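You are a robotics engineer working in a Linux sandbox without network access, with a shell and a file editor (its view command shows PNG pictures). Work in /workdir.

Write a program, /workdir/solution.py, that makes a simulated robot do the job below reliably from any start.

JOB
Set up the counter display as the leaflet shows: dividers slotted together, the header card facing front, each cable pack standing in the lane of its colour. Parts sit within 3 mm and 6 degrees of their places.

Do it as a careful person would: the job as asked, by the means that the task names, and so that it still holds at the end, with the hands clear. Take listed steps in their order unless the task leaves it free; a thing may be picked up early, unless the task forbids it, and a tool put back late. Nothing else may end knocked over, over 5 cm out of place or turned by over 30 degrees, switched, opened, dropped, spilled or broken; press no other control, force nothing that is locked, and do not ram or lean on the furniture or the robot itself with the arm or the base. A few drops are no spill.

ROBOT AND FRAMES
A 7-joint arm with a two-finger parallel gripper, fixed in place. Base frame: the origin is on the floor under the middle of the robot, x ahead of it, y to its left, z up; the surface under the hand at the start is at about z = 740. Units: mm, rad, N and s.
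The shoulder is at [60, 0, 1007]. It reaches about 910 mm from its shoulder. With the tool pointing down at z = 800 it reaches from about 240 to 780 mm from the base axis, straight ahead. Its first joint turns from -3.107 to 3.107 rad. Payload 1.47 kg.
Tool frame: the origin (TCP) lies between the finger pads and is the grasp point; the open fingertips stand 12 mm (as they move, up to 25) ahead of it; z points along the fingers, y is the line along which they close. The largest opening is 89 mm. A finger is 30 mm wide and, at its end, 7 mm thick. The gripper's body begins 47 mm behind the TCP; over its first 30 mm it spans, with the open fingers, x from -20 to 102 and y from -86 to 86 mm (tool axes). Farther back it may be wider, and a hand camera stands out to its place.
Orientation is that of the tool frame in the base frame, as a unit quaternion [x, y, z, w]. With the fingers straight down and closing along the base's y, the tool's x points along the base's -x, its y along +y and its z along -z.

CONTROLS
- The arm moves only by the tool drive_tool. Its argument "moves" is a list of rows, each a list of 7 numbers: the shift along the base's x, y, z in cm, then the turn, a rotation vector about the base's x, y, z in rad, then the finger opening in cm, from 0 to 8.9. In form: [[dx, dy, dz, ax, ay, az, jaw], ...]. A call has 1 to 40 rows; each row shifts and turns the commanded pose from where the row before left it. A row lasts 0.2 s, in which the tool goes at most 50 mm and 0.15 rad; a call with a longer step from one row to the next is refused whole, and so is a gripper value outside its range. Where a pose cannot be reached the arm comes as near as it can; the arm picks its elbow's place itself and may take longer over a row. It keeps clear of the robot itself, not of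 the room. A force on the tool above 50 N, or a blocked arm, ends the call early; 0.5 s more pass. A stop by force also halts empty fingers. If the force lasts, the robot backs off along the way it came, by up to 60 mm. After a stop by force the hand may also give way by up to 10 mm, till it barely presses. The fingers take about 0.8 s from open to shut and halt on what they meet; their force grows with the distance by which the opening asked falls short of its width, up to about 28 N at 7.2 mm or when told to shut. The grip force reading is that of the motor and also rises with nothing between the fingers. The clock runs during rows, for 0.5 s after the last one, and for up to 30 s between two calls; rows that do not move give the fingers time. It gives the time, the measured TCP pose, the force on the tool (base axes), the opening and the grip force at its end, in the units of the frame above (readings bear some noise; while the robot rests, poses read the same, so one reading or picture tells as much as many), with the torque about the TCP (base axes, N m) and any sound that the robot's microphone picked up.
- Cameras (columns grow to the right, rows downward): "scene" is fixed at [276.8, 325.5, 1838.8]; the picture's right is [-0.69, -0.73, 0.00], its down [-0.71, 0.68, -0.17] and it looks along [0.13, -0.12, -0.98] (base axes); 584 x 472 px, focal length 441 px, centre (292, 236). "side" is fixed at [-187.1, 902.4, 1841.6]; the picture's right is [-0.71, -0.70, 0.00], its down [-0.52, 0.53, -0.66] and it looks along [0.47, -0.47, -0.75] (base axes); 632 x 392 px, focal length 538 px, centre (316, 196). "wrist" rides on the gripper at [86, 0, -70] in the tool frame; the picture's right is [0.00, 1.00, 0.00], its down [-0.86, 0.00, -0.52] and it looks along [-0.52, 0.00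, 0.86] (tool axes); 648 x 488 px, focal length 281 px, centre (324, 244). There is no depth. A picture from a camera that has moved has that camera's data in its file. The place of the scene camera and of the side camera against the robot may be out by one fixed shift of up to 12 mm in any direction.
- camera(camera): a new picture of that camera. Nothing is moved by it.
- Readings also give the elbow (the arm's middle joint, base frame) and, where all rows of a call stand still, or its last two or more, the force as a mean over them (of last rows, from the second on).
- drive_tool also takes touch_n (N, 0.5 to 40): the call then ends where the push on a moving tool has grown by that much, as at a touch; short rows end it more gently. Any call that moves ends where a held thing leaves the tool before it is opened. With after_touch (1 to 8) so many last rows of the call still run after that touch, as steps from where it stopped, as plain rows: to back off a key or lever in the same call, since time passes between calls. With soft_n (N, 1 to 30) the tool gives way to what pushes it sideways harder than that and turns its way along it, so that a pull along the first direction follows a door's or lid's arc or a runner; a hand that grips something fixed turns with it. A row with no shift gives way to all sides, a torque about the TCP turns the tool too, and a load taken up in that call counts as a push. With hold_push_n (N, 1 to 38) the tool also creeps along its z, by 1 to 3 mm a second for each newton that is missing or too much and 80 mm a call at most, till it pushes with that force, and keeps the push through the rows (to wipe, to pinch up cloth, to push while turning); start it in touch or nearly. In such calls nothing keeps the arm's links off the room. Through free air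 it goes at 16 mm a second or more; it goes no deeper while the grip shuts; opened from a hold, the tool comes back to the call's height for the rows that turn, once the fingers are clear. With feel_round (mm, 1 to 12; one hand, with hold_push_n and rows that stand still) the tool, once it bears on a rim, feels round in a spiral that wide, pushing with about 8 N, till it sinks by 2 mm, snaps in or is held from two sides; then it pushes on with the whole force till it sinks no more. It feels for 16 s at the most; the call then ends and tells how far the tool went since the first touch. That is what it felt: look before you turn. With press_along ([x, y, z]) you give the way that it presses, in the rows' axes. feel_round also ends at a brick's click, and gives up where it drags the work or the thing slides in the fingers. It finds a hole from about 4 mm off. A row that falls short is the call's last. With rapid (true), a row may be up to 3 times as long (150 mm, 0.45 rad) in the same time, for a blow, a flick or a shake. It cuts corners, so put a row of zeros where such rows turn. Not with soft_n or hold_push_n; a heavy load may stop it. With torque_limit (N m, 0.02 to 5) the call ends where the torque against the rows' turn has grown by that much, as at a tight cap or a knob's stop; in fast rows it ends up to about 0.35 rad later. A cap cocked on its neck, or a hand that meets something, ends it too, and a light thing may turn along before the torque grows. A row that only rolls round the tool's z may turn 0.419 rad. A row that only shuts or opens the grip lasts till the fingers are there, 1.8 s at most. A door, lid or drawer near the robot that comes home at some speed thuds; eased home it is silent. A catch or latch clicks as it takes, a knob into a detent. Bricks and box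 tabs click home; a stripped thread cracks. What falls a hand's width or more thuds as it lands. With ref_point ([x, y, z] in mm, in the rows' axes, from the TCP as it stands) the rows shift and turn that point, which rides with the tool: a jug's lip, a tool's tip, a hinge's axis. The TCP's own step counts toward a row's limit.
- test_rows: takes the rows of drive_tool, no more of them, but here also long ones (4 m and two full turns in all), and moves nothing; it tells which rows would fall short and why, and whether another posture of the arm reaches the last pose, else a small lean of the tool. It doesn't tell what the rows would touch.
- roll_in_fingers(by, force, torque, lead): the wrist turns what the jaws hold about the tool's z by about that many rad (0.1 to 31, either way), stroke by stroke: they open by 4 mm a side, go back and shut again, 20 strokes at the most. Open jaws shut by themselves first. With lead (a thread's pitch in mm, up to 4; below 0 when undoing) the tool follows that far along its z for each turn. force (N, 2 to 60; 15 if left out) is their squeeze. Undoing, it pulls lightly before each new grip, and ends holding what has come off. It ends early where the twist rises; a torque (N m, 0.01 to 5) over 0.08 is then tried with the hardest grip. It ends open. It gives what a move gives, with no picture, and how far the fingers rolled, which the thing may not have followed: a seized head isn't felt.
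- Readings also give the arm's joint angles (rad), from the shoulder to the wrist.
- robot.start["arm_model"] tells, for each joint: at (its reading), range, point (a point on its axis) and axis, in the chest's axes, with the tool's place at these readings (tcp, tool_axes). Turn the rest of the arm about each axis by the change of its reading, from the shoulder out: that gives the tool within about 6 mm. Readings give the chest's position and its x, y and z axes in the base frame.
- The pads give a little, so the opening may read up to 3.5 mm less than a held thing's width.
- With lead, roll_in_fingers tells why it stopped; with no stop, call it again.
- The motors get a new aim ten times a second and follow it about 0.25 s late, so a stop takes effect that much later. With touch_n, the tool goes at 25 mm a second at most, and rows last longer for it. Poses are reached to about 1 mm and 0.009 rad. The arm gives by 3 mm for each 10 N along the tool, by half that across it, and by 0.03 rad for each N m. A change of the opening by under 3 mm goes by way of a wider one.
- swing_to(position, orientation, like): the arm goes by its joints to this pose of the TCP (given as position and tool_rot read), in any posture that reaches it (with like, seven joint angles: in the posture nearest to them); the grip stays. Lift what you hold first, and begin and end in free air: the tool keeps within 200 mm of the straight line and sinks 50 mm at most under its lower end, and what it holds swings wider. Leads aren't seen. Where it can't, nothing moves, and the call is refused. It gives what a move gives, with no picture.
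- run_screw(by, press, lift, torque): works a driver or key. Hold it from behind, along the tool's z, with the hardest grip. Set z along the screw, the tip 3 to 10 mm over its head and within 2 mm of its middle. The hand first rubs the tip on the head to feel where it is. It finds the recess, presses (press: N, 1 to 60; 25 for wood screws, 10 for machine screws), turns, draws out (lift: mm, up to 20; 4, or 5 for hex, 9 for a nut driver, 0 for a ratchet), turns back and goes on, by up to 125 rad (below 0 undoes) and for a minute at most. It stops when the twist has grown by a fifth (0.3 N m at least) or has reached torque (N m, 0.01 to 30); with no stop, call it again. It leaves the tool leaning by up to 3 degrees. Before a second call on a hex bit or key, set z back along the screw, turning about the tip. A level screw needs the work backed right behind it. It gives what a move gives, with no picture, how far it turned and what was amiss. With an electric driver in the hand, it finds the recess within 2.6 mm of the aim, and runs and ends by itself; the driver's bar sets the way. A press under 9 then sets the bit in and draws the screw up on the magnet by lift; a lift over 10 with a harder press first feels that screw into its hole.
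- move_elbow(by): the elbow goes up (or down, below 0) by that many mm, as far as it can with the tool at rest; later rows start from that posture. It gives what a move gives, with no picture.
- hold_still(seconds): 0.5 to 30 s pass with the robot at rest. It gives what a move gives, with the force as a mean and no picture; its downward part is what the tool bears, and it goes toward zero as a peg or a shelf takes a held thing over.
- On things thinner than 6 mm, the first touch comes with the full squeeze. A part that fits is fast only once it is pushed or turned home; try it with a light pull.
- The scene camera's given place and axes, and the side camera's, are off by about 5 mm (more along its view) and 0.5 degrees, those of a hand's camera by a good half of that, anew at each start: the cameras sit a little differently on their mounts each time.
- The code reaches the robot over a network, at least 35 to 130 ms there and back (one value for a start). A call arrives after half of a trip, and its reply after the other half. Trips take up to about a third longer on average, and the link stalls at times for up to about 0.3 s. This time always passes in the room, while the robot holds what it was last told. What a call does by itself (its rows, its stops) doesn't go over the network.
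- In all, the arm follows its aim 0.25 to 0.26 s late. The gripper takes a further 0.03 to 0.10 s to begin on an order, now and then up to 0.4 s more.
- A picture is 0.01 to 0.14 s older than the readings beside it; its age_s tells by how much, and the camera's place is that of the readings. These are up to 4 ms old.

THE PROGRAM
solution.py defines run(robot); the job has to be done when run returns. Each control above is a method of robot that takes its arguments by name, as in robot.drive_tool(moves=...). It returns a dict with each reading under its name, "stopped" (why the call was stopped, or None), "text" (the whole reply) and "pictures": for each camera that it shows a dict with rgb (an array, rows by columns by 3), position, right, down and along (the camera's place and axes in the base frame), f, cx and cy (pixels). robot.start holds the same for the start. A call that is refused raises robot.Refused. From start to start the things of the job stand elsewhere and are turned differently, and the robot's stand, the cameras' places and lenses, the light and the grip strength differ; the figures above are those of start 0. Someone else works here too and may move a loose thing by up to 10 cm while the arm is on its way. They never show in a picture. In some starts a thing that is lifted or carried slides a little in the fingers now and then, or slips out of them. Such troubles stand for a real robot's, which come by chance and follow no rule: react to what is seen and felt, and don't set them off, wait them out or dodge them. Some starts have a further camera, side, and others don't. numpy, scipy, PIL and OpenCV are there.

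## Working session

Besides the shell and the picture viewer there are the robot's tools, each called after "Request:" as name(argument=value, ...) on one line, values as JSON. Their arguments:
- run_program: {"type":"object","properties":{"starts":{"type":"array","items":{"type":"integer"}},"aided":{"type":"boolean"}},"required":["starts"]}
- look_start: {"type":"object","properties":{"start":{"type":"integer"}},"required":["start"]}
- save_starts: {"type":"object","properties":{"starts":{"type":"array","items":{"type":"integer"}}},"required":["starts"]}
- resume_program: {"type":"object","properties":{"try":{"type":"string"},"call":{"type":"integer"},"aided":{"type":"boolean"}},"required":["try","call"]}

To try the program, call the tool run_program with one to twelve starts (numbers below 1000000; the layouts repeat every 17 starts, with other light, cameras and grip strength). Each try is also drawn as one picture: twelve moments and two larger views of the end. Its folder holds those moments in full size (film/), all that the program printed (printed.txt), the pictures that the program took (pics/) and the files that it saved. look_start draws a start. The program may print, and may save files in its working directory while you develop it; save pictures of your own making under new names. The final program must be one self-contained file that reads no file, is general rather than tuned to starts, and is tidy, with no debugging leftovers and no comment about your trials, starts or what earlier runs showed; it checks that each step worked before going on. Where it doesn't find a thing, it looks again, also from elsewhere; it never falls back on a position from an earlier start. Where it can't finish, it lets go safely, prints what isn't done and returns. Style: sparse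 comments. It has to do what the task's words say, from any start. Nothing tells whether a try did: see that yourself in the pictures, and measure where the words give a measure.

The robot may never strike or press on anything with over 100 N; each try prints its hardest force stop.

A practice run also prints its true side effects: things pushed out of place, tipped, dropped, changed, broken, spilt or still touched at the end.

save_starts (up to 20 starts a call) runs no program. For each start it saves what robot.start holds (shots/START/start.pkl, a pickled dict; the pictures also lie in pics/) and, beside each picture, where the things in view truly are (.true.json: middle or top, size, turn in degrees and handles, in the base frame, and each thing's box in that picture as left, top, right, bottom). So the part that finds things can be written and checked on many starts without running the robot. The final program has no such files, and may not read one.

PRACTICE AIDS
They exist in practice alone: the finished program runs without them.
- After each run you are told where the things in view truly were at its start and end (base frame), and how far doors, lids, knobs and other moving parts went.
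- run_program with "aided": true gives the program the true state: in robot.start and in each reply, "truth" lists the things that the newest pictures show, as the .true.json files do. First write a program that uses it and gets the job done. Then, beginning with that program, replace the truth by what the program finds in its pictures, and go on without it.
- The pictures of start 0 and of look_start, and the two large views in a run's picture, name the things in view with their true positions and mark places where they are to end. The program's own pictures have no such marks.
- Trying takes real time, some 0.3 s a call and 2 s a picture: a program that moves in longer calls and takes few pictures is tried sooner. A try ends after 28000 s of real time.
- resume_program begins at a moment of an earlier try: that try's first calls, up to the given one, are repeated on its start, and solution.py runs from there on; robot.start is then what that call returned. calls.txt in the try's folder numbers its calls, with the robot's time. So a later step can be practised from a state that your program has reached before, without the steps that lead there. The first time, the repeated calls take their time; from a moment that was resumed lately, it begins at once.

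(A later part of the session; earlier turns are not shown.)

Request:
run_program(starts=[17,19,20,22,24,25,26,27,30,33], aided=true)

```text
start 17: the program ran to its end; ended at 58 s after 56 calls; force stops 0; side effects: none; picture: runs/007_start17/film.png
truly, at the start (base frame, mm): display stand middle [491.0, 271.0, 769.0], turned -85.0 degrees; long divider middle [510.0, 580.0, 770.0], turned -90.0 degrees; short divider middle [460.0, 640.0, 770.0], turned -90.0 degrees; short divider middle [460.0, 520.0, 770.0], turned -90.0 degrees; short divider middle [560.0, 580.0, 770.0], turned -90.0 degrees; header card middle [579.0, 0.0, 831.0], turned -90.0 degrees; red cable pack middle [317.0, 21.0, 791.0], turned -164.0 degrees; red cable pack middle [353.0, -83.0, 791.0], turned -96.0 degrees; yellow cable pack middle [404.0, 91.0, 791.0], turned -85.0 degrees; yellow cable pack middle [511.0, -160.0, 791.0], turned -63.0 degrees; blue cable pack middle [429.0, -54.0, 791.0], turned -71.0 degrees; blue cable pack middle [330.0, 174.0, 791.0], turned -80.0 degrees; orange cable pack middle [511.0, 29.0, 791.0], turned -105.0 degrees; orange cable pack middle [283.0, 94.0, 791.0], turned -98.0 degrees
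truly, at the end (base frame, mm): display stand middle [491.0, 271.0, 769.0], turned -85.0 degrees; long divider middle [510.0, 580.0, 770.0], turned -90.0 degrees; short divider middle [460.0, 640.0, 770.0], turned -90.0 degrees; short divider middle [460.0, 520.0, 770.0], turned -90.0 degrees; short divider middle [560.0, 580.0, 770.0], turned -90.0 degrees; header card middle [579.0, 0.0, 831.0], turned -90.0 degrees; red cable pack middle [317.0, 21.0, 791.0], turned -164.0 degrees; red cable pack middle [353.0, -83.0, 791.0], turned -96.0 degrees; yellow cable pack middle [404.0, 91.0, 791.0], turned -85.0 degrees; yellow cable pack middle [511.0, -160.0, 791.0], turned -63.0 degrees; blue cable pack middle [429.0, -54.0, 791.0], turned -71.0 degrees; blue cable pack middle [330.0, 174.0, 791.0], turned -80.0 degrees; orange cable pack middle [511.0, 29.0, 791.0], turned -105.0 degrees; orange cable pack middle [283.0, 94.0, 791.0], turned -98.0 degrees
survey a pose is out of reach
long divider a pose is out of reach
short divider a pose is out of reach
short divider a pose is out of reach
short divider a pose is out of reach

start 19: the program ran to its end; ended at 69 s after 66 calls; force stops 0; side effects: none; picture: runs/007_start19/film.png
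truly, at the start (base frame, mm): display stand middle [444.0, 258.0, 769.0], turned -97.0 degrees; long divider middle [510.0, 530.0, 770.0], turned -90.0 degrees; short divider middle [460.0, 590.0, 770.0], turned -90.0 degrees; short divider middle [460.0, 470.0, 770.0], turned -90.0 degrees; short divider middle [560.0, 530.0, 770.0], turned -90.0 degrees; header card middle [579.0, -50.0, 831.0], turned -90.0 degrees; red cable pack middle [447.0, -12.0, 791.0], turned -97.0 degrees; red cable pack middle [364.0, -17.0, 791.0], turned -44.0 degrees; yellow cable pack middle [406.0, 59.0, 791.0], turned -79.0 degrees; yellow cable pack middle [467.0, -122.0, 791.0], turned -75.0 degrees; blue cable pack middle [307.0, -187.0, 791.0], turned -51.0 degrees; blue cable pack middle [483.0, 88.0, 791.0], turned -86.0 degrees; orange cable pack middle [505.0, -30.0, 791.0], turned -89.0 degrees; orange cable pack middle [294.0, -32.0, 791.0], turned -72.0 degrees
truly, at the end (base frame, mm): display stand middle [444.0, 258.0, 769.0], turned -97.0 degrees; long divider middle [510.0, 530.0, 770.0], turned -90.0 degrees; short divider middle [460.0, 590.0, 770.0], turned -90.0 degrees; short divider middle [460.0, 470.0, 770.0], turned -90.0 degrees; short divider middle [560.0, 530.0, 770.0], turned -90.0 degrees; header card middle [579.0, -50.0, 831.0], turned -90.0 degrees; red cable pack middle [447.0, -12.0, 791.0], turned -97.0 degrees; red cable pack middle [364.0, -17.0, 791.0], turned -44.0 degrees; yellow cable pack middle [406.0, 59.0, 791.0], turned -79.0 degrees; yellow cable pack middle [467.0, -122.0, 791.0], turned -75.0 degrees; blue cable pack middle [307.0, -187.0, 791.0], turned -51.0 degrees; blue cable pack middle [483.0, 88.0, 791.0], turned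 -86.0 degrees; orange cable pack middle [505.0, -30.0, 791.0], turned -89.0 degrees; orange cable pack middle [294.0, -32.0, 791.0], turned -72.0 degrees

start 20: the program ran to its end; ended at 70 s after 66 calls; force stops 0; side effects: none; picture: runs/007_start20/film.png
truly, at the start (base frame, mm): display stand middle [220.0, 467.0, 769.0], turned -47.0 degrees; long divider middle [57.0, 735.0, 770.0], turned -45.0 degrees; short divider middle [-21.0, 742.0, 770.0], turned -45.0 degrees; short divider middle [64.0, 658.0, 770.0], turned -45.0 degrees; short divider middle [92.0, 771.0, 770.0], turned -45.0 degrees; header card middle [515.0, 374.0, 831.0], turned -45.0 degrees; red cable pack middle [389.0, 274.0, 791.0], turned -42.0 degrees; red cable pack middle [317.0, 184.0, 791.0], turned -54.0 degrees; yellow cable pack middle [224.0, 290.0, 791.0], turned -50.0 degrees; yellow cable pack middle [458.0, 121.0, 791.0], turned -47.0 degrees; blue cable pack middle [399.0, 67.0, 791.0], turned -27.0 degrees; blue cable pack middle [396.0, 401.0, 791.0], turned -56.0 degrees; orange cable pack middle [467.0, 255.0, 791.0], turned -58.0 degrees; orange cable pack middle [343.0, 235.0, 791.0], turned -56.0 degrees
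truly, at the end (base frame, mm): display stand middle [220.0, 467.0, 769.0], turned -47.0 degrees; long divider middle [57.0, 735.0, 770.0], turned -45.0 degrees; short divider middle [-21.0, 742.0, 770.0], turned -45.0 degrees; short divider middle [64.0, 658.0, 770.0], turned -45.0 degrees; short divider middle [92.0, 771.0, 770.0], turned -45.0 degrees; header card middle [515.0, 374.0, 831.0], turned -45.0 degrees; red cable pack middle [389.0, 274.0, 791.0], turned -42.0 degrees; red cable pack middle [317.0, 184.0, 791.0], turned -54.0 degrees; yellow cable pack middle [224.0, 290.0, 791.0], turned -50.0 degrees; yellow cable pack middle [458.0, 121.0, 791.0], turned -47.0 degrees; blue cable pack middle [399.0, 67.0, 791.0], turned -27.0 degrees; blue cable pack middle [396.0, 401.0, 791.0], turned -56.0 degrees; orange cable pack middle [467.0, 255.0, 791.0], turned -58.0 degrees; orange cable pack middle [343.0, 235.0, 791.0], turned -56.0 degrees

start 22: the program ran to its end; ended at 69 s after 65 calls; force stops 0; side effects: none; picture: runs/007_start22/film.png
truly, at the start (base frame, mm): display stand middle [343.0, 486.0, 769.0], turned 58.0 degrees; long divider middle [127.0, 735.0, 770.0], turned -45.0 degrees; short divider middle [50.0, 742.0, 770.0], turned -45.0 degrees; short divider middle [134.0, 658.0, 770.0], turned -45.0 degrees; short divider middle [163.0, 771.0, 770.0], turned -45.0 degrees; header card middle [586.0, 374.0, 831.0], turned -45.0 degrees; red cable pack middle [471.0, 298.0, 791.0], turned -25.0 degrees; red cable pack middle [389.0, 196.0, 791.0], turned -29.0 degrees; yellow cable pack middle [370.0, 310.0, 791.0], turned -71.0 degrees; yellow cable pack middle [611.0, 204.0, 791.0], turned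 -61.0 degrees; blue cable pack middle [548.0, 142.0, 791.0], turned 153.0 degrees; blue cable pack middle [431.0, 401.0, 791.0], turned -66.0 degrees; orange cable pack middle [561.0, 286.0, 791.0], turned -19.0 degrees; orange cable pack middle [262.0, 281.0, 791.0], turned -46.0 degrees
truly, at the end (base frame, mm): display stand middle [343.0, 486.0, 769.0], turned 58.0 degrees; long divider middle [127.0, 735.0, 770.0], turned -45.0 degrees; short divider middle [50.0, 742.0, 770.0], turned -45.0 degrees; short divider middle [134.0, 658.0, 770.0], turned -45.0 degrees; short divider middle [163.0, 771.0, 770.0], turned -45.0 degrees; header card middle [586.0, 374.0, 831.0], turned -45.0 degrees; red cable pack middle [471.0, 298.0, 791.0], turned -25.0 degrees; red cable pack middle [389.0, 196.0, 791.0], turned -29.0 degrees; yellow cable pack middle [370.0, 310.0, 791.0], turned -71.0 degrees; yellow cable pack middle [611.0, 204.0, 791.0], turned -61.0 degrees; blue cable pack middle [548.0, 142.0, 791.0], turned 153.0 degrees; blue cable pack middle [431.0, 401.0, 791.0], turned -66.0 degrees; orange cable pack middle [561.0, 286.0, 791.0], turned -19.0 degrees; orange cable pack middle [262.0, 281.0, 791.0], turned -46.0 degrees
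orange cable pack the arm fell short

start 24: the program ran to its end; ended at 78 s after 68 calls; force stops 0; side effects: none; picture: runs/007_start24/film.png
truly, at the start (base frame, mm): display stand middle [452.0, 158.0, 769.0], turned -65.0 degrees; long divider middle [510.0, 430.0, 770.0], turned -90.0 degrees; short divider middle [460.0, 490.0, 770.0], turned -90.0 degrees; short divider middle [460.0, 370.0, 770.0], turned -90.0 degrees; short divider middle [560.0, 430.0, 770.0], turned -90.0 degrees; header card middle [579.0, -150.0, 831.0], turned -90.0 degrees; red cable pack middle [520.0, -164.0, 791.0], turned -105.0 degrees; red cable pack middle [318.0, -162.0, 791.0], turned -97.0 degrees; yellow cable pack middle [379.0, -75.0, 791.0], turned -11.0 degrees; yellow cable pack middle [530.0, -304.0, 791.0], turned -76.0 degrees; blue cable pack middle [304.0, -289.0, 791.0], turned 36.0 degrees; blue cable pack middle [516.0, -67.0, 791.0], turned -80.0 degrees; orange cable pack middle [430.0, -197.0, 791.0], turned -39.0 degrees; orange cable pack middle [289.0, -80.0, 791.0], turned -85.0 degrees
truly, at the end (base frame, mm): display stand middle [452.0, 158.0, 769.0], turned -65.0 degrees; long divider middle [510.0, 430.0, 770.0], turned -90.0 degrees; short divider middle [460.0, 490.0, 770.0], turned -90.0 degrees; short divider middle [460.0, 370.0, 770.0], turned -90.0 degrees; short divider middle [560.0, 430.0, 770.0], turned -90.0 degrees; header card middle [579.0, -150.0, 831.0], turned -90.0 degrees; red cable pack middle [520.0, -164.0, 791.0], turned -105.0 degrees; red cable pack middle [318.0, -162.0, 791.0], turned -97.0 degrees; yellow cable pack middle [379.0, -75.0, 791.0], turned -11.0 degrees; yellow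 cable pack middle [530.0, -304.0, 791.0], turned -76.0 degrees; blue cable pack middle [304.0, -289.0, 791.0], turned 36.0 degrees; blue cable pack middle [516.0, -67.0, 791.0], turned -80.0 degrees; orange cable pack middle [430.0, -197.0, 791.0], turned -39.0 degrees; orange cable pack middle [289.0, -80.0, 791.0], turned -85.0 degrees

start 25: the program ran to its end; ended at 73 s after 64 calls; force stops 0; side effects: none; picture: runs/007_start25/film.png
truly, at the start (base frame, mm): display stand middle [412.0, 135.0, 769.0], turned 168.0 degrees; long divider middle [510.0, 430.0, 770.0], turned -90.0 degrees; short divider middle [460.0, 490.0, 770.0], turned -90.0 degrees; short divider middle [460.0, 370.0, 770.0], turned -90.0 degrees; short divider middle [560.0, 430.0, 770.0], turned -90.0 degrees; header card middle [579.0, -150.0, 831.0], turned -90.0 degrees; red cable pack middle [394.0, -106.0, 791.0], turned -63.0 degrees; red cable pack middle [334.0, -184.0, 791.0], turned -118.0 degrees; yellow cable pack middle [325.0, 14.0, 791.0], turned -71.0 degrees; yellow cable pack middle [452.0, -226.0, 791.0], turned -58.0 degrees; blue cable pack middle [396.0, -311.0, 791.0], turned 76.0 degrees; blue cable pack middle [432.0, -30.0, 791.0], turned -128.0 degrees; orange cable pack middle [506.0, -104.0, 791.0], turned -85.0 degrees; orange cable pack middle [298.0, -52.0, 791.0], turned 171.0 degrees; leaflet middle [766.0, 279.0, 873.0], turned -92.0 degrees
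truly, at the end (base frame, mm): display stand middle [412.0, 135.0, 769.0], turned 168.0 degrees; long divider middle [510.0, 430.0, 770.0], turned -90.0 degrees; short divider middle [460.0, 490.0, 770.0], turned -90.0 degrees; short divider middle [460.0, 370.0, 770.0], turned -90.0 degrees; short divider middle [560.0, 430.0, 770.0], turned -90.0 degrees; header card middle [579.0, -150.0, 831.0], turned -90.0 degrees; red cable pack middle [394.0, -106.0, 791.0], turned -63.0 degrees; red cable pack middle [334.0, -184.0, 791.0], turned -118.0 degrees; yellow cable pack middle [325.0, 14.0, 791.0], turned -71.0 degrees; yellow cable pack middle [452.0, -226.0, 791.0], turned -58.0 degrees; blue cable pack middle [396.0, -311.0, 791.0], turned 76.0 degrees; blue cable pack middle [432.0, -30.0, 791.0], turned -128.0 degrees; orange cable pack middle [506.0, -104.0, 791.0], turned -85.0 degrees; orange cable pack middle [298.0, -52.0, 791.0], turned 171.0 degrees
survey a pose is out of reach

start 26: the program crashed; ended at 44 s after 49 calls; force stops 0; side effects: none; picture: runs/007_start26/film.png
truly, at the start (base frame, mm): display stand middle [503.0, 93.0, 769.0], turned -46.0 degrees; long divider middle [510.0, 380.0, 770.0], turned -90.0 degrees; short divider middle [460.0, 440.0, 770.0], turned -90.0 degrees; short divider middle [460.0, 320.0, 770.0], turned -90.0 degrees; short divider middle [560.0, 380.0, 770.0], turned -90.0 degrees; header card middle [579.0, -200.0, 831.0], turned -90.0 degrees; red cable pack middle [485.0, -165.0, 791.0], turned 7.0 degrees; red cable pack middle [380.0, -159.0, 791.0], turned -80.0 degrees; yellow cable pack middle [418.0, -79.0, 791.0], turned -57.0 degrees; yellow cable pack middle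 [526.0, -345.0, 791.0], turned -77.0 degrees; blue cable pack middle [283.0, -230.0, 791.0], turned 100.0 degrees; blue cable pack middle [519.0, -79.0, 791.0], turned 125.0 degrees; orange cable pack middle [515.0, -262.0, 791.0], turned -91.0 degrees; orange cable pack middle [304.0, -107.0, 791.0], turned -70.0 degrees; leaflet middle [810.0, 217.0, 873.0], turned -71.0 degrees
truly, at the end (base frame, mm): display stand middle [503.0, 93.0, 769.0], turned -46.0 degrees; long divider middle [510.0, 380.0, 770.0], turned -90.0 degrees; short divider middle [460.0, 440.0, 770.0], turned -90.0 degrees; short divider middle [460.0, 320.0, 770.0], turned -90.0 degrees; short divider middle [560.0, 380.0, 770.0], turned -90.0 degrees; header card middle [579.0, -200.0, 831.0], turned -90.0 degrees; red cable pack middle [485.0, -165.0, 791.0], turned 7.0 degrees; red cable pack middle [380.0, -159.0, 791.0], turned -80.0 degrees; yellow cable pack middle [418.0, -79.0, 791.0], turned -57.0 degrees; yellow cable pack middle [526.0, -345.0, 791.0], turned -77.0 degrees; blue cable pack middle [283.0, -230.0, 791.0], turned 100.0 degrees; blue cable pack middle [519.0, -79.0, 791.0], turned 125.0 degrees; orange cable pack middle [515.0, -262.0, 791.0], turned -91.0 degrees; orange cable pack middle [304.0, -107.0, 791.0], turned -70.0 degrees; leaflet middle [810.0, 217.0, 873.0], turned -71.0 degrees
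Traceback (most recent call last):
  File "solution.py", line 198, in run
    if 'card' in o['name']: a.travel(at_height(a.aim, 1000) if stretch(at_height(a.aim, 1000)) < 640 else hand((350, 450, 1000), yaw_of(a.aim), .3))
                            ~~~~~~~~^^^^^^^^^^^^^^^^^^^^^^^^^^^^^^^^^^^^^^^^^^^^^^^^^^^^^^^^^^^^^^^^^^^^^^^^^^^^^^^^^^^^^^^^^^^^^^^^^^^^^^^^^^^^^^^^
  File "solution.py", line 160, in travel
    raise Trouble("the arm fell short")
<run_path>.Trouble: the arm fell short

start 27: the program ran to its end; ended at 86 s after 67 calls; force stops 0; side effects: none; picture: runs/007_start27/film.png
truly, at the start (base frame, mm): display stand middle [310.0, 370.0, 769.0], turned -145.0 degrees; long divider middle [127.0, 665.0, 770.0], turned -45.0 degrees; short divider middle [50.0, 672.0, 770.0], turned -45.0 degrees; short divider middle [134.0, 587.0, 770.0], turned -45.0 degrees; short divider middle [163.0, 700.0, 770.0], turned -45.0 degrees; header card middle [586.0, 303.0, 831.0], turned -45.0 degrees; red cable pack middle [500.0, 279.0, 791.0], turned -43.0 degrees; red cable pack middle [420.0, 73.0, 791.0], turned -73.0 degrees; yellow cable pack middle [355.0, 227.0, 791.0], turned -74.0 degrees; yellow cable pack middle [575.0, 111.0, 791.0], turned -54.0 degrees; blue cable pack middle [542.0, 31.0, 791.0], turned -139.0 degrees; blue cable pack middle [410.0, 284.0, 791.0], turned -28.0 degrees; orange cable pack middle [550.0, 196.0, 791.0], turned -96.0 degrees; orange cable pack middle [437.0, 191.0, 791.0], turned -38.0 degrees
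truly, at the end (base frame, mm): display stand middle [310.0, 370.0, 769.0], turned -145.0 degrees; long divider middle [127.0, 665.0, 770.0], turned -45.0 degrees; short divider middle [50.0, 672.0, 770.0], turned -45.0 degrees; short divider middle [134.0, 587.0, 770.0], turned -45.0 degrees; short divider middle [163.0, 700.0, 770.0], turned -45.0 degrees; header card middle [586.0, 303.0, 831.0], turned -45.0 degrees; red cable pack middle [500.0, 279.0, 791.0], turned -43.0 degrees; red cable pack middle [420.0, 73.0, 791.0], turned -73.0 degrees; yellow cable pack middle [355.0, 227.0, 791.0], turned -74.0 degrees; yellow cable pack middle [575.0, 111.0, 791.0], turned -54.0 degrees; blue cable pack middle [542.0, 31.0, 791.0], turned -139.0 degrees; blue cable pack middle [410.0, 284.0, 791.0], turned -28.0 degrees; orange cable pack middle [550.0, 196.0, 791.0], turned -96.0 degrees; orange cable pack middle [437.0, 191.0, 791.0], turned -38.0 degrees

start 30: the program ran to its end; ended at 77 s after 64 calls; force stops 0; side effects: none; picture: runs/007_start30/film.png
truly, at the start (base frame, mm): display stand middle [432.0, 202.0, 769.0], turned 68.0 degrees; long divider middle [510.0, 480.0, 770.0], turned -90.0 degrees; short divider middle [460.0, 540.0, 770.0], turned -90.0 degrees; short divider middle [460.0, 420.0, 770.0], turned -90.0 degrees; short divider middle [560.0, 480.0, 770.0], turned -90.0 degrees; header card middle [579.0, -100.0, 831.0], turned -90.0 degrees; red cable pack middle [433.0, -97.0, 791.0], turned -110.0 degrees; red cable pack middle [344.0, -124.0, 791.0], turned -97.0 degrees; yellow cable pack middle [385.0, 1.0, 791.0], turned -89.0 degrees; yellow cable pack middle [504.0, -265.0, 791.0], turned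 -59.0 degrees; blue cable pack middle [327.0, -224.0, 791.0], turned -50.0 degrees; blue cable pack middle [445.0, 10.0, 791.0], turned 21.0 degrees; orange cable pack middle [518.0, -126.0, 791.0], turned -95.0 degrees; orange cable pack middle [290.0, -53.0, 791.0], turned -75.0 degrees
truly, at the end (base frame, mm): display stand middle [432.0, 202.0, 769.0], turned 68.0 degrees; long divider middle [510.0, 480.0, 770.0], turned -90.0 degrees; short divider middle [460.0, 540.0, 770.0], turned -90.0 degrees; short divider middle [460.0, 420.0, 770.0], turned -90.0 degrees; short divider middle [560.0, 480.0, 770.0], turned -90.0 degrees; header card middle [579.0, -100.0, 831.0], turned -90.0 degrees; red cable pack middle [433.0, -97.0, 791.0], turned -110.0 degrees; red cable pack middle [344.0, -124.0, 791.0], turned -97.0 degrees; yellow cable pack middle [385.0, 1.0, 791.0], turned -89.0 degrees; yellow cable pack middle [504.0, -265.0, 791.0], turned -59.0 degrees; blue cable pack middle [327.0, -224.0, 791.0], turned -50.0 degrees; blue cable pack middle [445.0, 10.0, 791.0], turned 21.0 degrees; orange cable pack middle [518.0, -126.0, 791.0], turned -95.0 degrees; orange cable pack middle [290.0, -53.0, 791.0], turned -75.0 degrees
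survey a pose is out of reach

start 33: the program ran to its end; ended at 79 s after 66 calls; force stops 0; side effects: none; picture: runs/007_start33/film.png
truly, at the start (base frame, mm): display stand middle [321.0, 513.0, 769.0], turned -56.0 degrees; long divider middle [127.0, 735.0, 770.0], turned -45.0 degrees; short divider middle [50.0, 742.0, 770.0], turned -45.0 degrees; short divider middle [134.0, 658.0, 770.0], turned -45.0 degrees; short divider middle [163.0, 771.0, 770.0], turned -45.0 degrees; header card middle [586.0, 374.0, 831.0], turned -45.0 degrees; red cable pack middle [541.0, 316.0, 791.0], turned -43.0 degrees; red cable pack middle [406.0, 254.0, 791.0], turned 162.0 degrees; yellow cable pack middle [279.0, 288.0, 791.0], turned -58.0 degrees; yellow cable pack middle [573.0, 176.0, 791.0], turned -49.0 degrees; blue cable pack middle [520.0, 108.0, 791.0], turned -34.0 degrees; blue cable pack middle [425.0, 359.0, 791.0], turned -158.0 degrees; orange cable pack middle [608.0, 264.0, 791.0], turned 89.0 degrees; orange cable pack middle [334.0, 212.0, 791.0], turned -51.0 degrees; leaflet middle [378.0, 735.0, 873.0], turned -46.0 degrees
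truly, at the end (base frame, mm): display stand middle [321.0, 513.0, 769.0], turned -56.0 degrees; long divider middle [127.0, 735.0, 770.0], turned -45.0 degrees; short divider middle [50.0, 742.0, 770.0], turned -45.0 degrees; short divider middle [134.0, 658.0, 770.0], turned -45.0 degrees; short divider middle [163.0, 771.0, 770.0], turned -45.0 degrees; header card middle [586.0, 374.0, 831.0], turned -45.0 degrees; red cable pack middle [541.0, 316.0, 791.0], turned -43.0 degrees; red cable pack middle [406.0, 254.0, 791.0], turned 162.0 degrees; yellow cable pack middle [279.0, 288.0, 791.0], turned -58.0 degrees; yellow cable pack middle [573.0, 176.0, 791.0], turned -49.0 degrees; blue cable pack middle [520.0, 108.0, 791.0], turned -34.0 degrees; blue cable pack middle [425.0, 359.0, 791.0], turned -158.0 degrees; orange cable pack middle [608.0, 264.0, 791.0], turned 89.0 degrees; orange cable pack middle [334.0, 212.0, 791.0], turned -51.0 degrees
```

```bash
cd /workdir; ls; ls dev runs; cat dev/p1_base.py dev/p2_arm.py
```

```text
dev
mont.py
pics
runs
shots
solution.py
start0
dev:
chk.py
e2.py
e3.py
e4.py
grip.py
meas.py
meas2.py
orth.py
p1_base.py
p2_arm.py
tex.py
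xlib.py

runs:
002_start9
003_start2
004_start4
005_start4
006_start23
006_start28
007_start17
007_start19
007_start20
007_start22
007_start24
007_start25
007_start26
007_start27
007_start30
007_start33
"""Sets up the counter display: dividers, header card, back row of packs, front row."""
import cv2
import numpy as np
from scipy.optimize import least_squares
from scipy.spatial.transform import Rotation

rad = np.radians
TABLE = 740.0
SHOULDER = np.array([60.0, 0.0, 1007.0])
UP = np.array([0.0, 0.0, 1.0])


class Trouble(Exception):
    """A step did not go as planned."""


def frame(at=(0, 0, 0), turn=(0, 0, 0)):
    T = np.eye(4)
    T[:3, :3] = Rotation.from_rotvec(turn).as_matrix()
    T[:3, 3] = at
    return T


def upright(x, y, z, yaw):
    return frame((x, y, z), (0, 0, yaw))


def inv(T):
    out = np.eye(4)
    out[:3, :3] = T[:3, :3].T
    out[:3, 3] = -T[:3, 3] @ T[:3, :3]
    return out


def apply(T, points):
    return np.asarray(points, float) @ T[:3, :3].T + T[:3, 3]


def shifted(T, by):
    return frame(by) @ T


def at_height(T, z):
    return shifted(T, UP * (z - T[2, 3]))


def turn_of(T):
    return Rotation.from_matrix(T[:3, :3]).as_rotvec()


def yaw_of(T):
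    return np.arctan2(-T[0, 1], T[1, 1])


def wrap(angle, period=2 * np.pi):
    return (angle + period / 2) % period - period / 2


def azimuth(p):
    return np.arctan2(p[1] - SHOULDER[1], p[0] - SHOULDER[0])


def hand(at, heading, tilt=0.0):
    """Tool pose: camera side toward `heading`, fingers swung that way by `tilt`."""
    return upright(*at, heading) @ frame(turn=(0, -tilt, 0)) @ frame(turn=(np.pi, 0, 0))


def tip_ahead(opening):
    """How far the fingertips stand ahead of the TCP."""
    return np.sqrt(55.0 ** 2 - (opening / 2 - 9.0) ** 2) - 30.0


def stretch(T):
    """Shoulder-to-wrist distance that a tool pose needs; the arm has 648 mm."""
    r = apply(T, (0, 0, -247)) - SHOULDER
    along = r @ T[:3, 2]
    return np.hypot(along, np.linalg.norm(r - along * T[:3, 2]) - 76)


class Arm:
    def __init__(self, robot):
        self.robot = robot
        self.take(robot.start)
        self.aim = self.pose
        self.jaw = min(self.opening, 89.0)

    def take(self, reply):
        self.reply = reply
        self.pose = frame(reply["position"], Rotation.from_quat(reply["tool_rot"]).as_rotvec())
        self.force = np.array(reply["contact_force"], float)
        self.opening = reply["grip_width"]
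        self.roll = reply["joint angles"][6]

    def rows(self, start, goal, spin, step, turn=0.13):
        """Rows on an arc about the shoulder, the hand turning by `spin` about the vertical."""
        a, b = start[:3, 3] - SHOULDER, goal[:3, 3] - SHOULDER
        a = np.array([np.hypot(*a[:2]), azimuth(start[:3, 3]), a[2]])
        b = np.array([np.hypot(*b[:2]), azimuth(goal[:3, 3]), b[2]])
        lean = turn_of(inv(start) @ frame(turn=UP * -spin) @ goal)
        length = np.linalg.norm((b - a) * (1, max(a[0], b[0]), 1))
        count = int(max(1, np.ceil(length / step), np.ceil((abs(spin) + np.linalg.norm(lean)) / turn)))
        poses = []
        for t in np.linspace(0, 1, count + 1):
            r, angle, z = a + t * (b - a)
            T = frame(turn=UP * spin * t) @ start @ frame(turn=lean * t)
            T[:3, 3] = SHOULDER + (r * np.cos(angle), r * np.sin(angle), z)
            poses.append(T)
        return [[*map(float, (q[:3, 3] - p[:3, 3]) / 10), *map(float, turn_of(q @ inv(p))), self.jaw / 10]
                for p, q in zip(poses, poses[1:])]

    def spins(self, start, goal, roll):
        """The ways round to a pose, with the last joint's likely angle, best first."""
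        spin = wrap(yaw_of(goal) - yaw_of(start))
        swing = azimuth(goal[:3, 3]) - azimuth(start[:3, 3])
        ways = [(s, roll + swing - s) for s in (spin, spin - np.copysign(2 * np.pi, spin))]
        return sorted(ways, key=lambda way: max(abs(way[1]), 2.6) + 0.06 * abs(way[0]))

    def route(self, goals):
        """Turns that take the arm through all the poses, or None where it can't."""
        def search(start, roll, rest, rows):
            if not rest:
                reply = self.robot.test_rows(moves=rows)
                return None if "would fall short" in reply else []
            for spin, angle in self.spins(start, rest[0], roll):
                more = rows + self.rows(start, rest[0], spin, 160, 0.9)
                if abs(angle) < 3.9 and len(more) <= 40 and sum(np.linalg.norm(r[3:6]) for r in more) < 12.4:
                    found = search(rest[0], angle, rest[1:], more)
                    if found is not None:
                        return [spin] + found
            return None
        if max(map(stretch, goals)) > 647:
            return None
        return search(self.aim, self.roll, list(goals), [])

    def drive(self, rows, goal, **options):
        for first in range(0, len(rows), 40):
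            self.take(self.robot.drive_tool(moves=rows[first:first + 40], **options))
            if self.reply["stopped"]:
                self.aim = self.pose
                return False
        self.aim = goal
        return True

    def step(self, goal, step=10.0, turn=0.05, **options):
        """A short move; tells whether it ran to its end."""
        return self.drive(self.rows(self.aim, goal, wrap(yaw_of(goal) - yaw_of(self.aim)), step, turn),
                          goal, **options)

    def travel(self, *goals, step=40.0):
        spins = self.route(goals)
        if spins is None:
            raise Trouble("a pose is out of reach")
        rows = []
        for start, goal, spin in zip((self.aim,) + goals, goals, spins):
            rows += self.rows(start, goal, spin, step)
        if not self.drive(rows, goals[-1]):
            raise Trouble(f"the arm was stopped: {self.reply['stopped']}")
        if np.linalg.norm(self.pose[:3, 3] - self.aim[:3, 3]) > 6:
            self.aim = self.pose
            raise Trouble("the arm fell short")

    def grip(self, opening):
        self.jaw = float(opening)
        self.drive([[0, 0, 0, 0, 0, 0, self.jaw / 10]], self.aim)
```

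```bash
cd /workdir; cat dev/e4.py; cat mont.py; cat /tmp/v.py
```

```text
import pickle
def run(robot):
    a = Arm(robot); log = []
    w = robot.start['pictures']['wrist']
    mount = inv(a.pose) @ frame(w['position'], Rotation.from_matrix(np.array([w['right'], w['down'], w['along']]).T).as_rotvec())
    def pic(tag):
        r = robot.camera(camera='wrist')
        log.append(dict(tag=tag, pic=r['pictures']['wrist'], opening=a.opening, pose=a.pose, truth=r.get('truth'), joints=a.reply['joint angles'], elbow=a.reply['elbow']))
    def eye(target, heading, tilt, dist):
        T = hand((0, 0, 0), heading, tilt); C = T @ mount
        return shifted(T, np.array(target) - dist * C[:3, 2] - C[:3, 3])
    def tryv(tag, *T):
        try: a.travel(*T); pic(tag)
        except Trouble as e: print(tag, e)
    a.travel(at_height(a.pose, 1090))
    a.jaw = 89
    for az in rad([-50, -25, 0, 25, 50, 75, 100]):
        tryv('survey', eye((60 + 500 * np.cos(az), 500 * np.sin(az), TABLE), az + np.pi / 2, rad(25), 460))
    T = {}
    for t in robot.start['truth']: T.setdefault(t['name'], []).append(t)
    s = T['display stand'][0]; az = azimuth(s['centre'])
    for h in rad([135, 45, -45, -135]):
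        tryv('stand', eye(s['centre'], az + h, 0, 250))
    a.jaw = 24
    for o in T['long divider'] + T['short divider'] + T['header card']:
        c = np.array(o['centre']); y = rad(o['yaw']); e = np.array([np.cos(y), np.sin(y), 0])
        if e @ (c - SHOULDER) < 0: e = -e
        h = np.arctan2(e[1], e[0]); off = 25 if 'short' in o['name'] else 0
        for t in rad([0, 15, 30, 40, 50, 60]):
            G = eye([c[0], c[1], o['foot_top_z'][1]] - off * e, h, t, 190 if off else 230 if 'long' in o['name'] else 170)
            if stretch(G) < 640: break
        if 'card' in o['name']: a.travel(at_height(a.aim, 1000) if stretch(at_height(a.aim, 1000)) < 640 else hand((350, 450, 1000), yaw_of(a.aim), .3))
        tryv(o['name'], G)
    n = np.array([np.sin(y), -np.cos(y), 0])
    tryv('cardfront', eye(c + [0, 0, 20], np.arctan2(n[1], n[0]) + .35, rad(-5), 290))
    P = [t for k in T if 'pack' in k for t in T[k]]
    a.travel(hand((*(np.mean([p['centre'] for p in P], 0)[:2]), 1020), yaw_of(a.aim)))
    a.jaw = 60
    for p in P[::3]:
        h = rad(p['yaw'] - 90)
        tryv(p['name'], hand((*p['centre'][:2], 1000), h, rad(-12)))
    for l in log[7:]:
        for t in l['truth'] or []:
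            if t['name'] == 'leaflet': T['leaflet'] = [t]
    for l in log[:7]:
        for t in l['truth'] or []:
            if t['name'] == 'leaflet': T['leaflet'] = [t]
    pickle.dump((log, T), open('log.pkl', 'wb'))
import sys
from PIL import Image
def mont(files,out,cols=2,scale=1.0):
    ims=[Image.open(f).convert('RGB') if isinstance(f,str) else Image.fromarray(f) for f in files]
    ims=[i.resize((int(i.width*scale),int(i.height*scale)),Image.LANCZOS) for i in ims]
    w=max(i.width for i in ims);h=max(i.height for i in ims)
    W=Image.new('RGB',(w*cols,h*((len(ims)+cols-1)//cols)))
    for k,i in enumerate(ims): W.paste(i,((k%cols)*w,(k//cols)*h))
    W.save(out)
if __name__=='__main__':
    mont(sys.argv[4:],sys.argv[1],int(sys.argv[2]),float(sys.argv[3]))
import sys,pickle; sys.path.insert(0,'/workdir')
from mont import mont
log,T=pickle.load(open(sys.argv[1]+'/log.pkl','rb'))
print(T.get('leaflet'))
for l in log: print(l['tag'],l['joints'],l['elbow'])
mont([l['pic']['rgb'] for l in log][:16],'/tmp/m.png',4,.72)
```

View /workdir/start0/pics/000_scene.png

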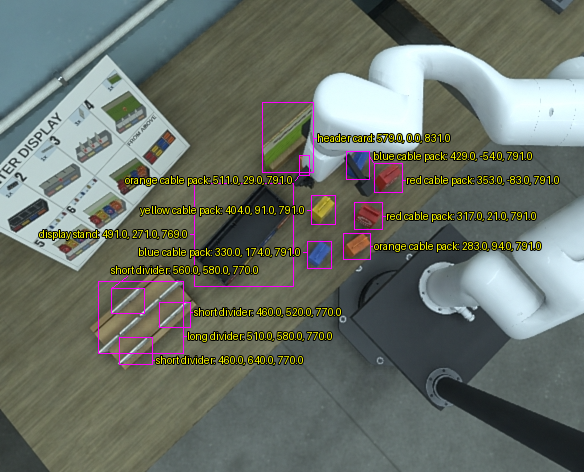

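```bash
cd /workdir; python /tmp/v.py runs/007_start19; python -c "
import pickle
s=pickle.load(open('shots/0/start.pkl','rb'))
print(s.keys()); print(s['arm_model']); print(s['text'][:1500])
"; ls runs/007_start19; head -50 runs/007_start19/calls.txt | cut -c1-200
```

```text
[{'name': 'leaflet', 'centre': [839.0, 374.0, 873.0], 'size': [420.0, 193.0, 265.0], 'yaw': -96.0, 'tilt': 0, 'foot_top_z': [740.0, 1005.0]}]
survey [-0.22, 0.18, -0.963, 1.569, 0.562, 1.611, -1.899] [127.8, -59.2, 1288.0]
survey [0.021, 0.14, -0.724, 1.578, 0.511, 1.581, -1.859] [139.5, -34.0, 1290.4]
survey [0.237, 0.122, -0.48, 1.574, 0.476, 1.573, -1.836] [145.8, -2.7, 1292.1]
survey [0.45, 0.11, -0.236, 1.578, 0.447, 1.56, -1.813] [142.8, 24.1, 1293.1]
survey [0.667, 0.106, 0.003, 1.592, 0.428, 1.539, -1.805] [124.3, 51.7, 1290.8]
survey [0.88, 0.113, 0.243, 1.58, 0.401, 1.543, -1.785] [104.4, 72.7, 1291.9]
survey [1.096, 0.126, 0.483, 1.583, 0.372, 1.529, -1.763] [77.8, 84.4, 1292.3]
stand [0.583, -0.058, 0.075, 2.267, 0.005, 0.932, -2.293] [89.2, 21.5, 1304.3]
stand [0.717, 0.133, -0.068, 2.044, 0.014, 0.969, -0.731] [131.2, 56.3, 1289.2]
stand [0.71, 0.14, -0.185, 2.039, 0.033, 0.969, 0.707] [134.2, 53.4, 1289.8]
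stand [0.716, -0.051, -0.192, 2.262, -0.016, 0.929, 2.3] [94.3, 15.0, 1301.5]
long divider [0.597, 0.689, 0.323, 1.285, -0.035, 0.995, -0.728] [235.9, 141.4, 1203.5]
short divider [0.867, 0.993, 0.225, 0.777, -0.188, 1.384, -0.545] [226.7, 215.6, 1124.1]
short divider [0.649, 0.536, 0.257, 1.557, -0.143, 1.066, -0.632] [204.5, 124.9, 1231.1]
short divider [0.522, 0.777, 0.311, 1.236, -0.024, 0.979, -0.836] [260.0, 132.2, 1180.4]
header card [0.246, 0.173, -0.375, 1.763, 0.07, 1.22, 1.421] [161.3, 6.0, 1287.5]
cardfront [0.216, -0.152, -0.384, 2.051, -0.016, 1.159, 2.635] [68.5, -19.9, 1304.8]
red cable pack [1.216, -0.916, -0.932, 2.382, -0.845, 1.302, -2.367] [25.8, -216.8, 1210.3]
yellow cable pack [1.197, -1.096, -1.1, 2.232, -0.942, 1.401, -2.988] [10.3, -248.5, 1165.4]
orange cable pack [1.405, -0.878, -1.134, 2.199, -0.894, 1.286, -2.555] [73.4, -213.7, 1211.3]
dict_keys(['stopped', 'text', 'clock', 'position', 'tool_rot', 'contact_force', 'wrist_torque', 'grip_width', 'grip_force', 'joint angles', 'elbow', 'chest position', 'chest axes', 'pictures', 'arm_model'])
{'at': [1.5146, -0.73985, -1.00042, 2.17695, -0.6086, 1.44897, -2.39843], 'range': [[-3.05433, 3.05433], [-2.02458, 2.05949], [-3.05433, 3.05433], [-0.05236, 3.15905], [-3.05433, 3.05433], [-1.65806, 3.10669], [-3.05433, 3.05433]], 'point': [[60.0, 0.0, 0.0], [60.0, 0.0, 0.0], [48.9, -197.2, 216.4], [94.2, -178.8, 235.5], [380.1, 23.9, 257.0], [380.1, 23.9, 257.0], [436.1, 75.4, 160.0]], 'axis': [[0.0, 0.0, 1.0], [-0.9984, 0.0561, 0.0], [-0.0378, -0.6732, 0.7385], [-0.5042, 0.6509, 0.5675], [0.7306, 0.6719, -0.1215], [-0.6769, 0.7361, 0.0], [0.0001, 0.0, -1.0]], 'slides': [False, False, False, False, False, False, False], 'tcp': [436.1, 75.4, 10.2], 'tool_axes': [[-1.0, -0.0005, -0.0001], [-0.0004, 1.0, 0.0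], [0.0001, 0.0, -1.0]]}
clock: 0.0
position: [436.2, 75.5, 1017.2]
tool_rot: [0.0, 1.0, 0.0, 0.0]
contact_force: [-0.5, -0.2, -0.2]
wrist_torque: [0.01, 0.0, 0.01]
grip_width: 88.9
grip_force: 0.0
joint angles: [1.515, -0.74, -1.0, 2.176, -0.609, 1.449, -2.398]
elbow: [96.2, -181.3, 1244.1]
chest position: [0.1, 0.0, 1007.0]
chest axes: [[1.0, 0.0004, 0.0], [-0.0004, 1.0, 0.0], [0.0, 0.0, 1.0]]
calls.txt
film
film.png
log.pkl
pics
printed.txt
solution.py
1 0.1 s test_rows
2 0.9 s drive_tool
3 1.0 s test_rows
4 8.1 s drive_tool
5 8.2 s camera
6 8.3 s test_rows
7 10.1 s drive_tool
8 10.1 s camera
9 10.2 s test_rows
10 12.0 s drive_tool
11 12.1 s camera
12 12.2 s test_rows
13 14.0 s drive_tool
14 14.2 s camera
15 14.3 s test_rows
16 16.1 s drive_tool
17 16.2 s camera
18 16.3 s test_rows
19 18.1 s drive_tool
20 18.1 s camera
21 18.2 s test_rows
22 20.0 s drive_tool
23 20.1 s camera
24 20.1 s test_rows
25 23.7 s drive_tool
26 23.8 s camera
27 23.9 s test_rows
28 27.1 s drive_tool
29 27.2 s camera
30 27.2 s test_rows
31 30.4 s drive_tool
32 30.7 s camera
33 30.8 s test_rows
34 33.9 s drive_tool
35 34.0 s camera
36 34.1 s test_rows
37 40.3 s drive_tool
38 40.4 s camera
39 40.5 s test_rows
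40 41.6 s drive_tool
41 41.7 s camera
42 41.8 s test_rows
43 43.3 s drive_tool
44 43.4 s camera
45 43.5 s test_rows
46 44.6 s drive_tool
47 44.7 s camera
48 44.8 s test_rows
49 46.1 s drive_tool
50 46.2 s test_rows
```

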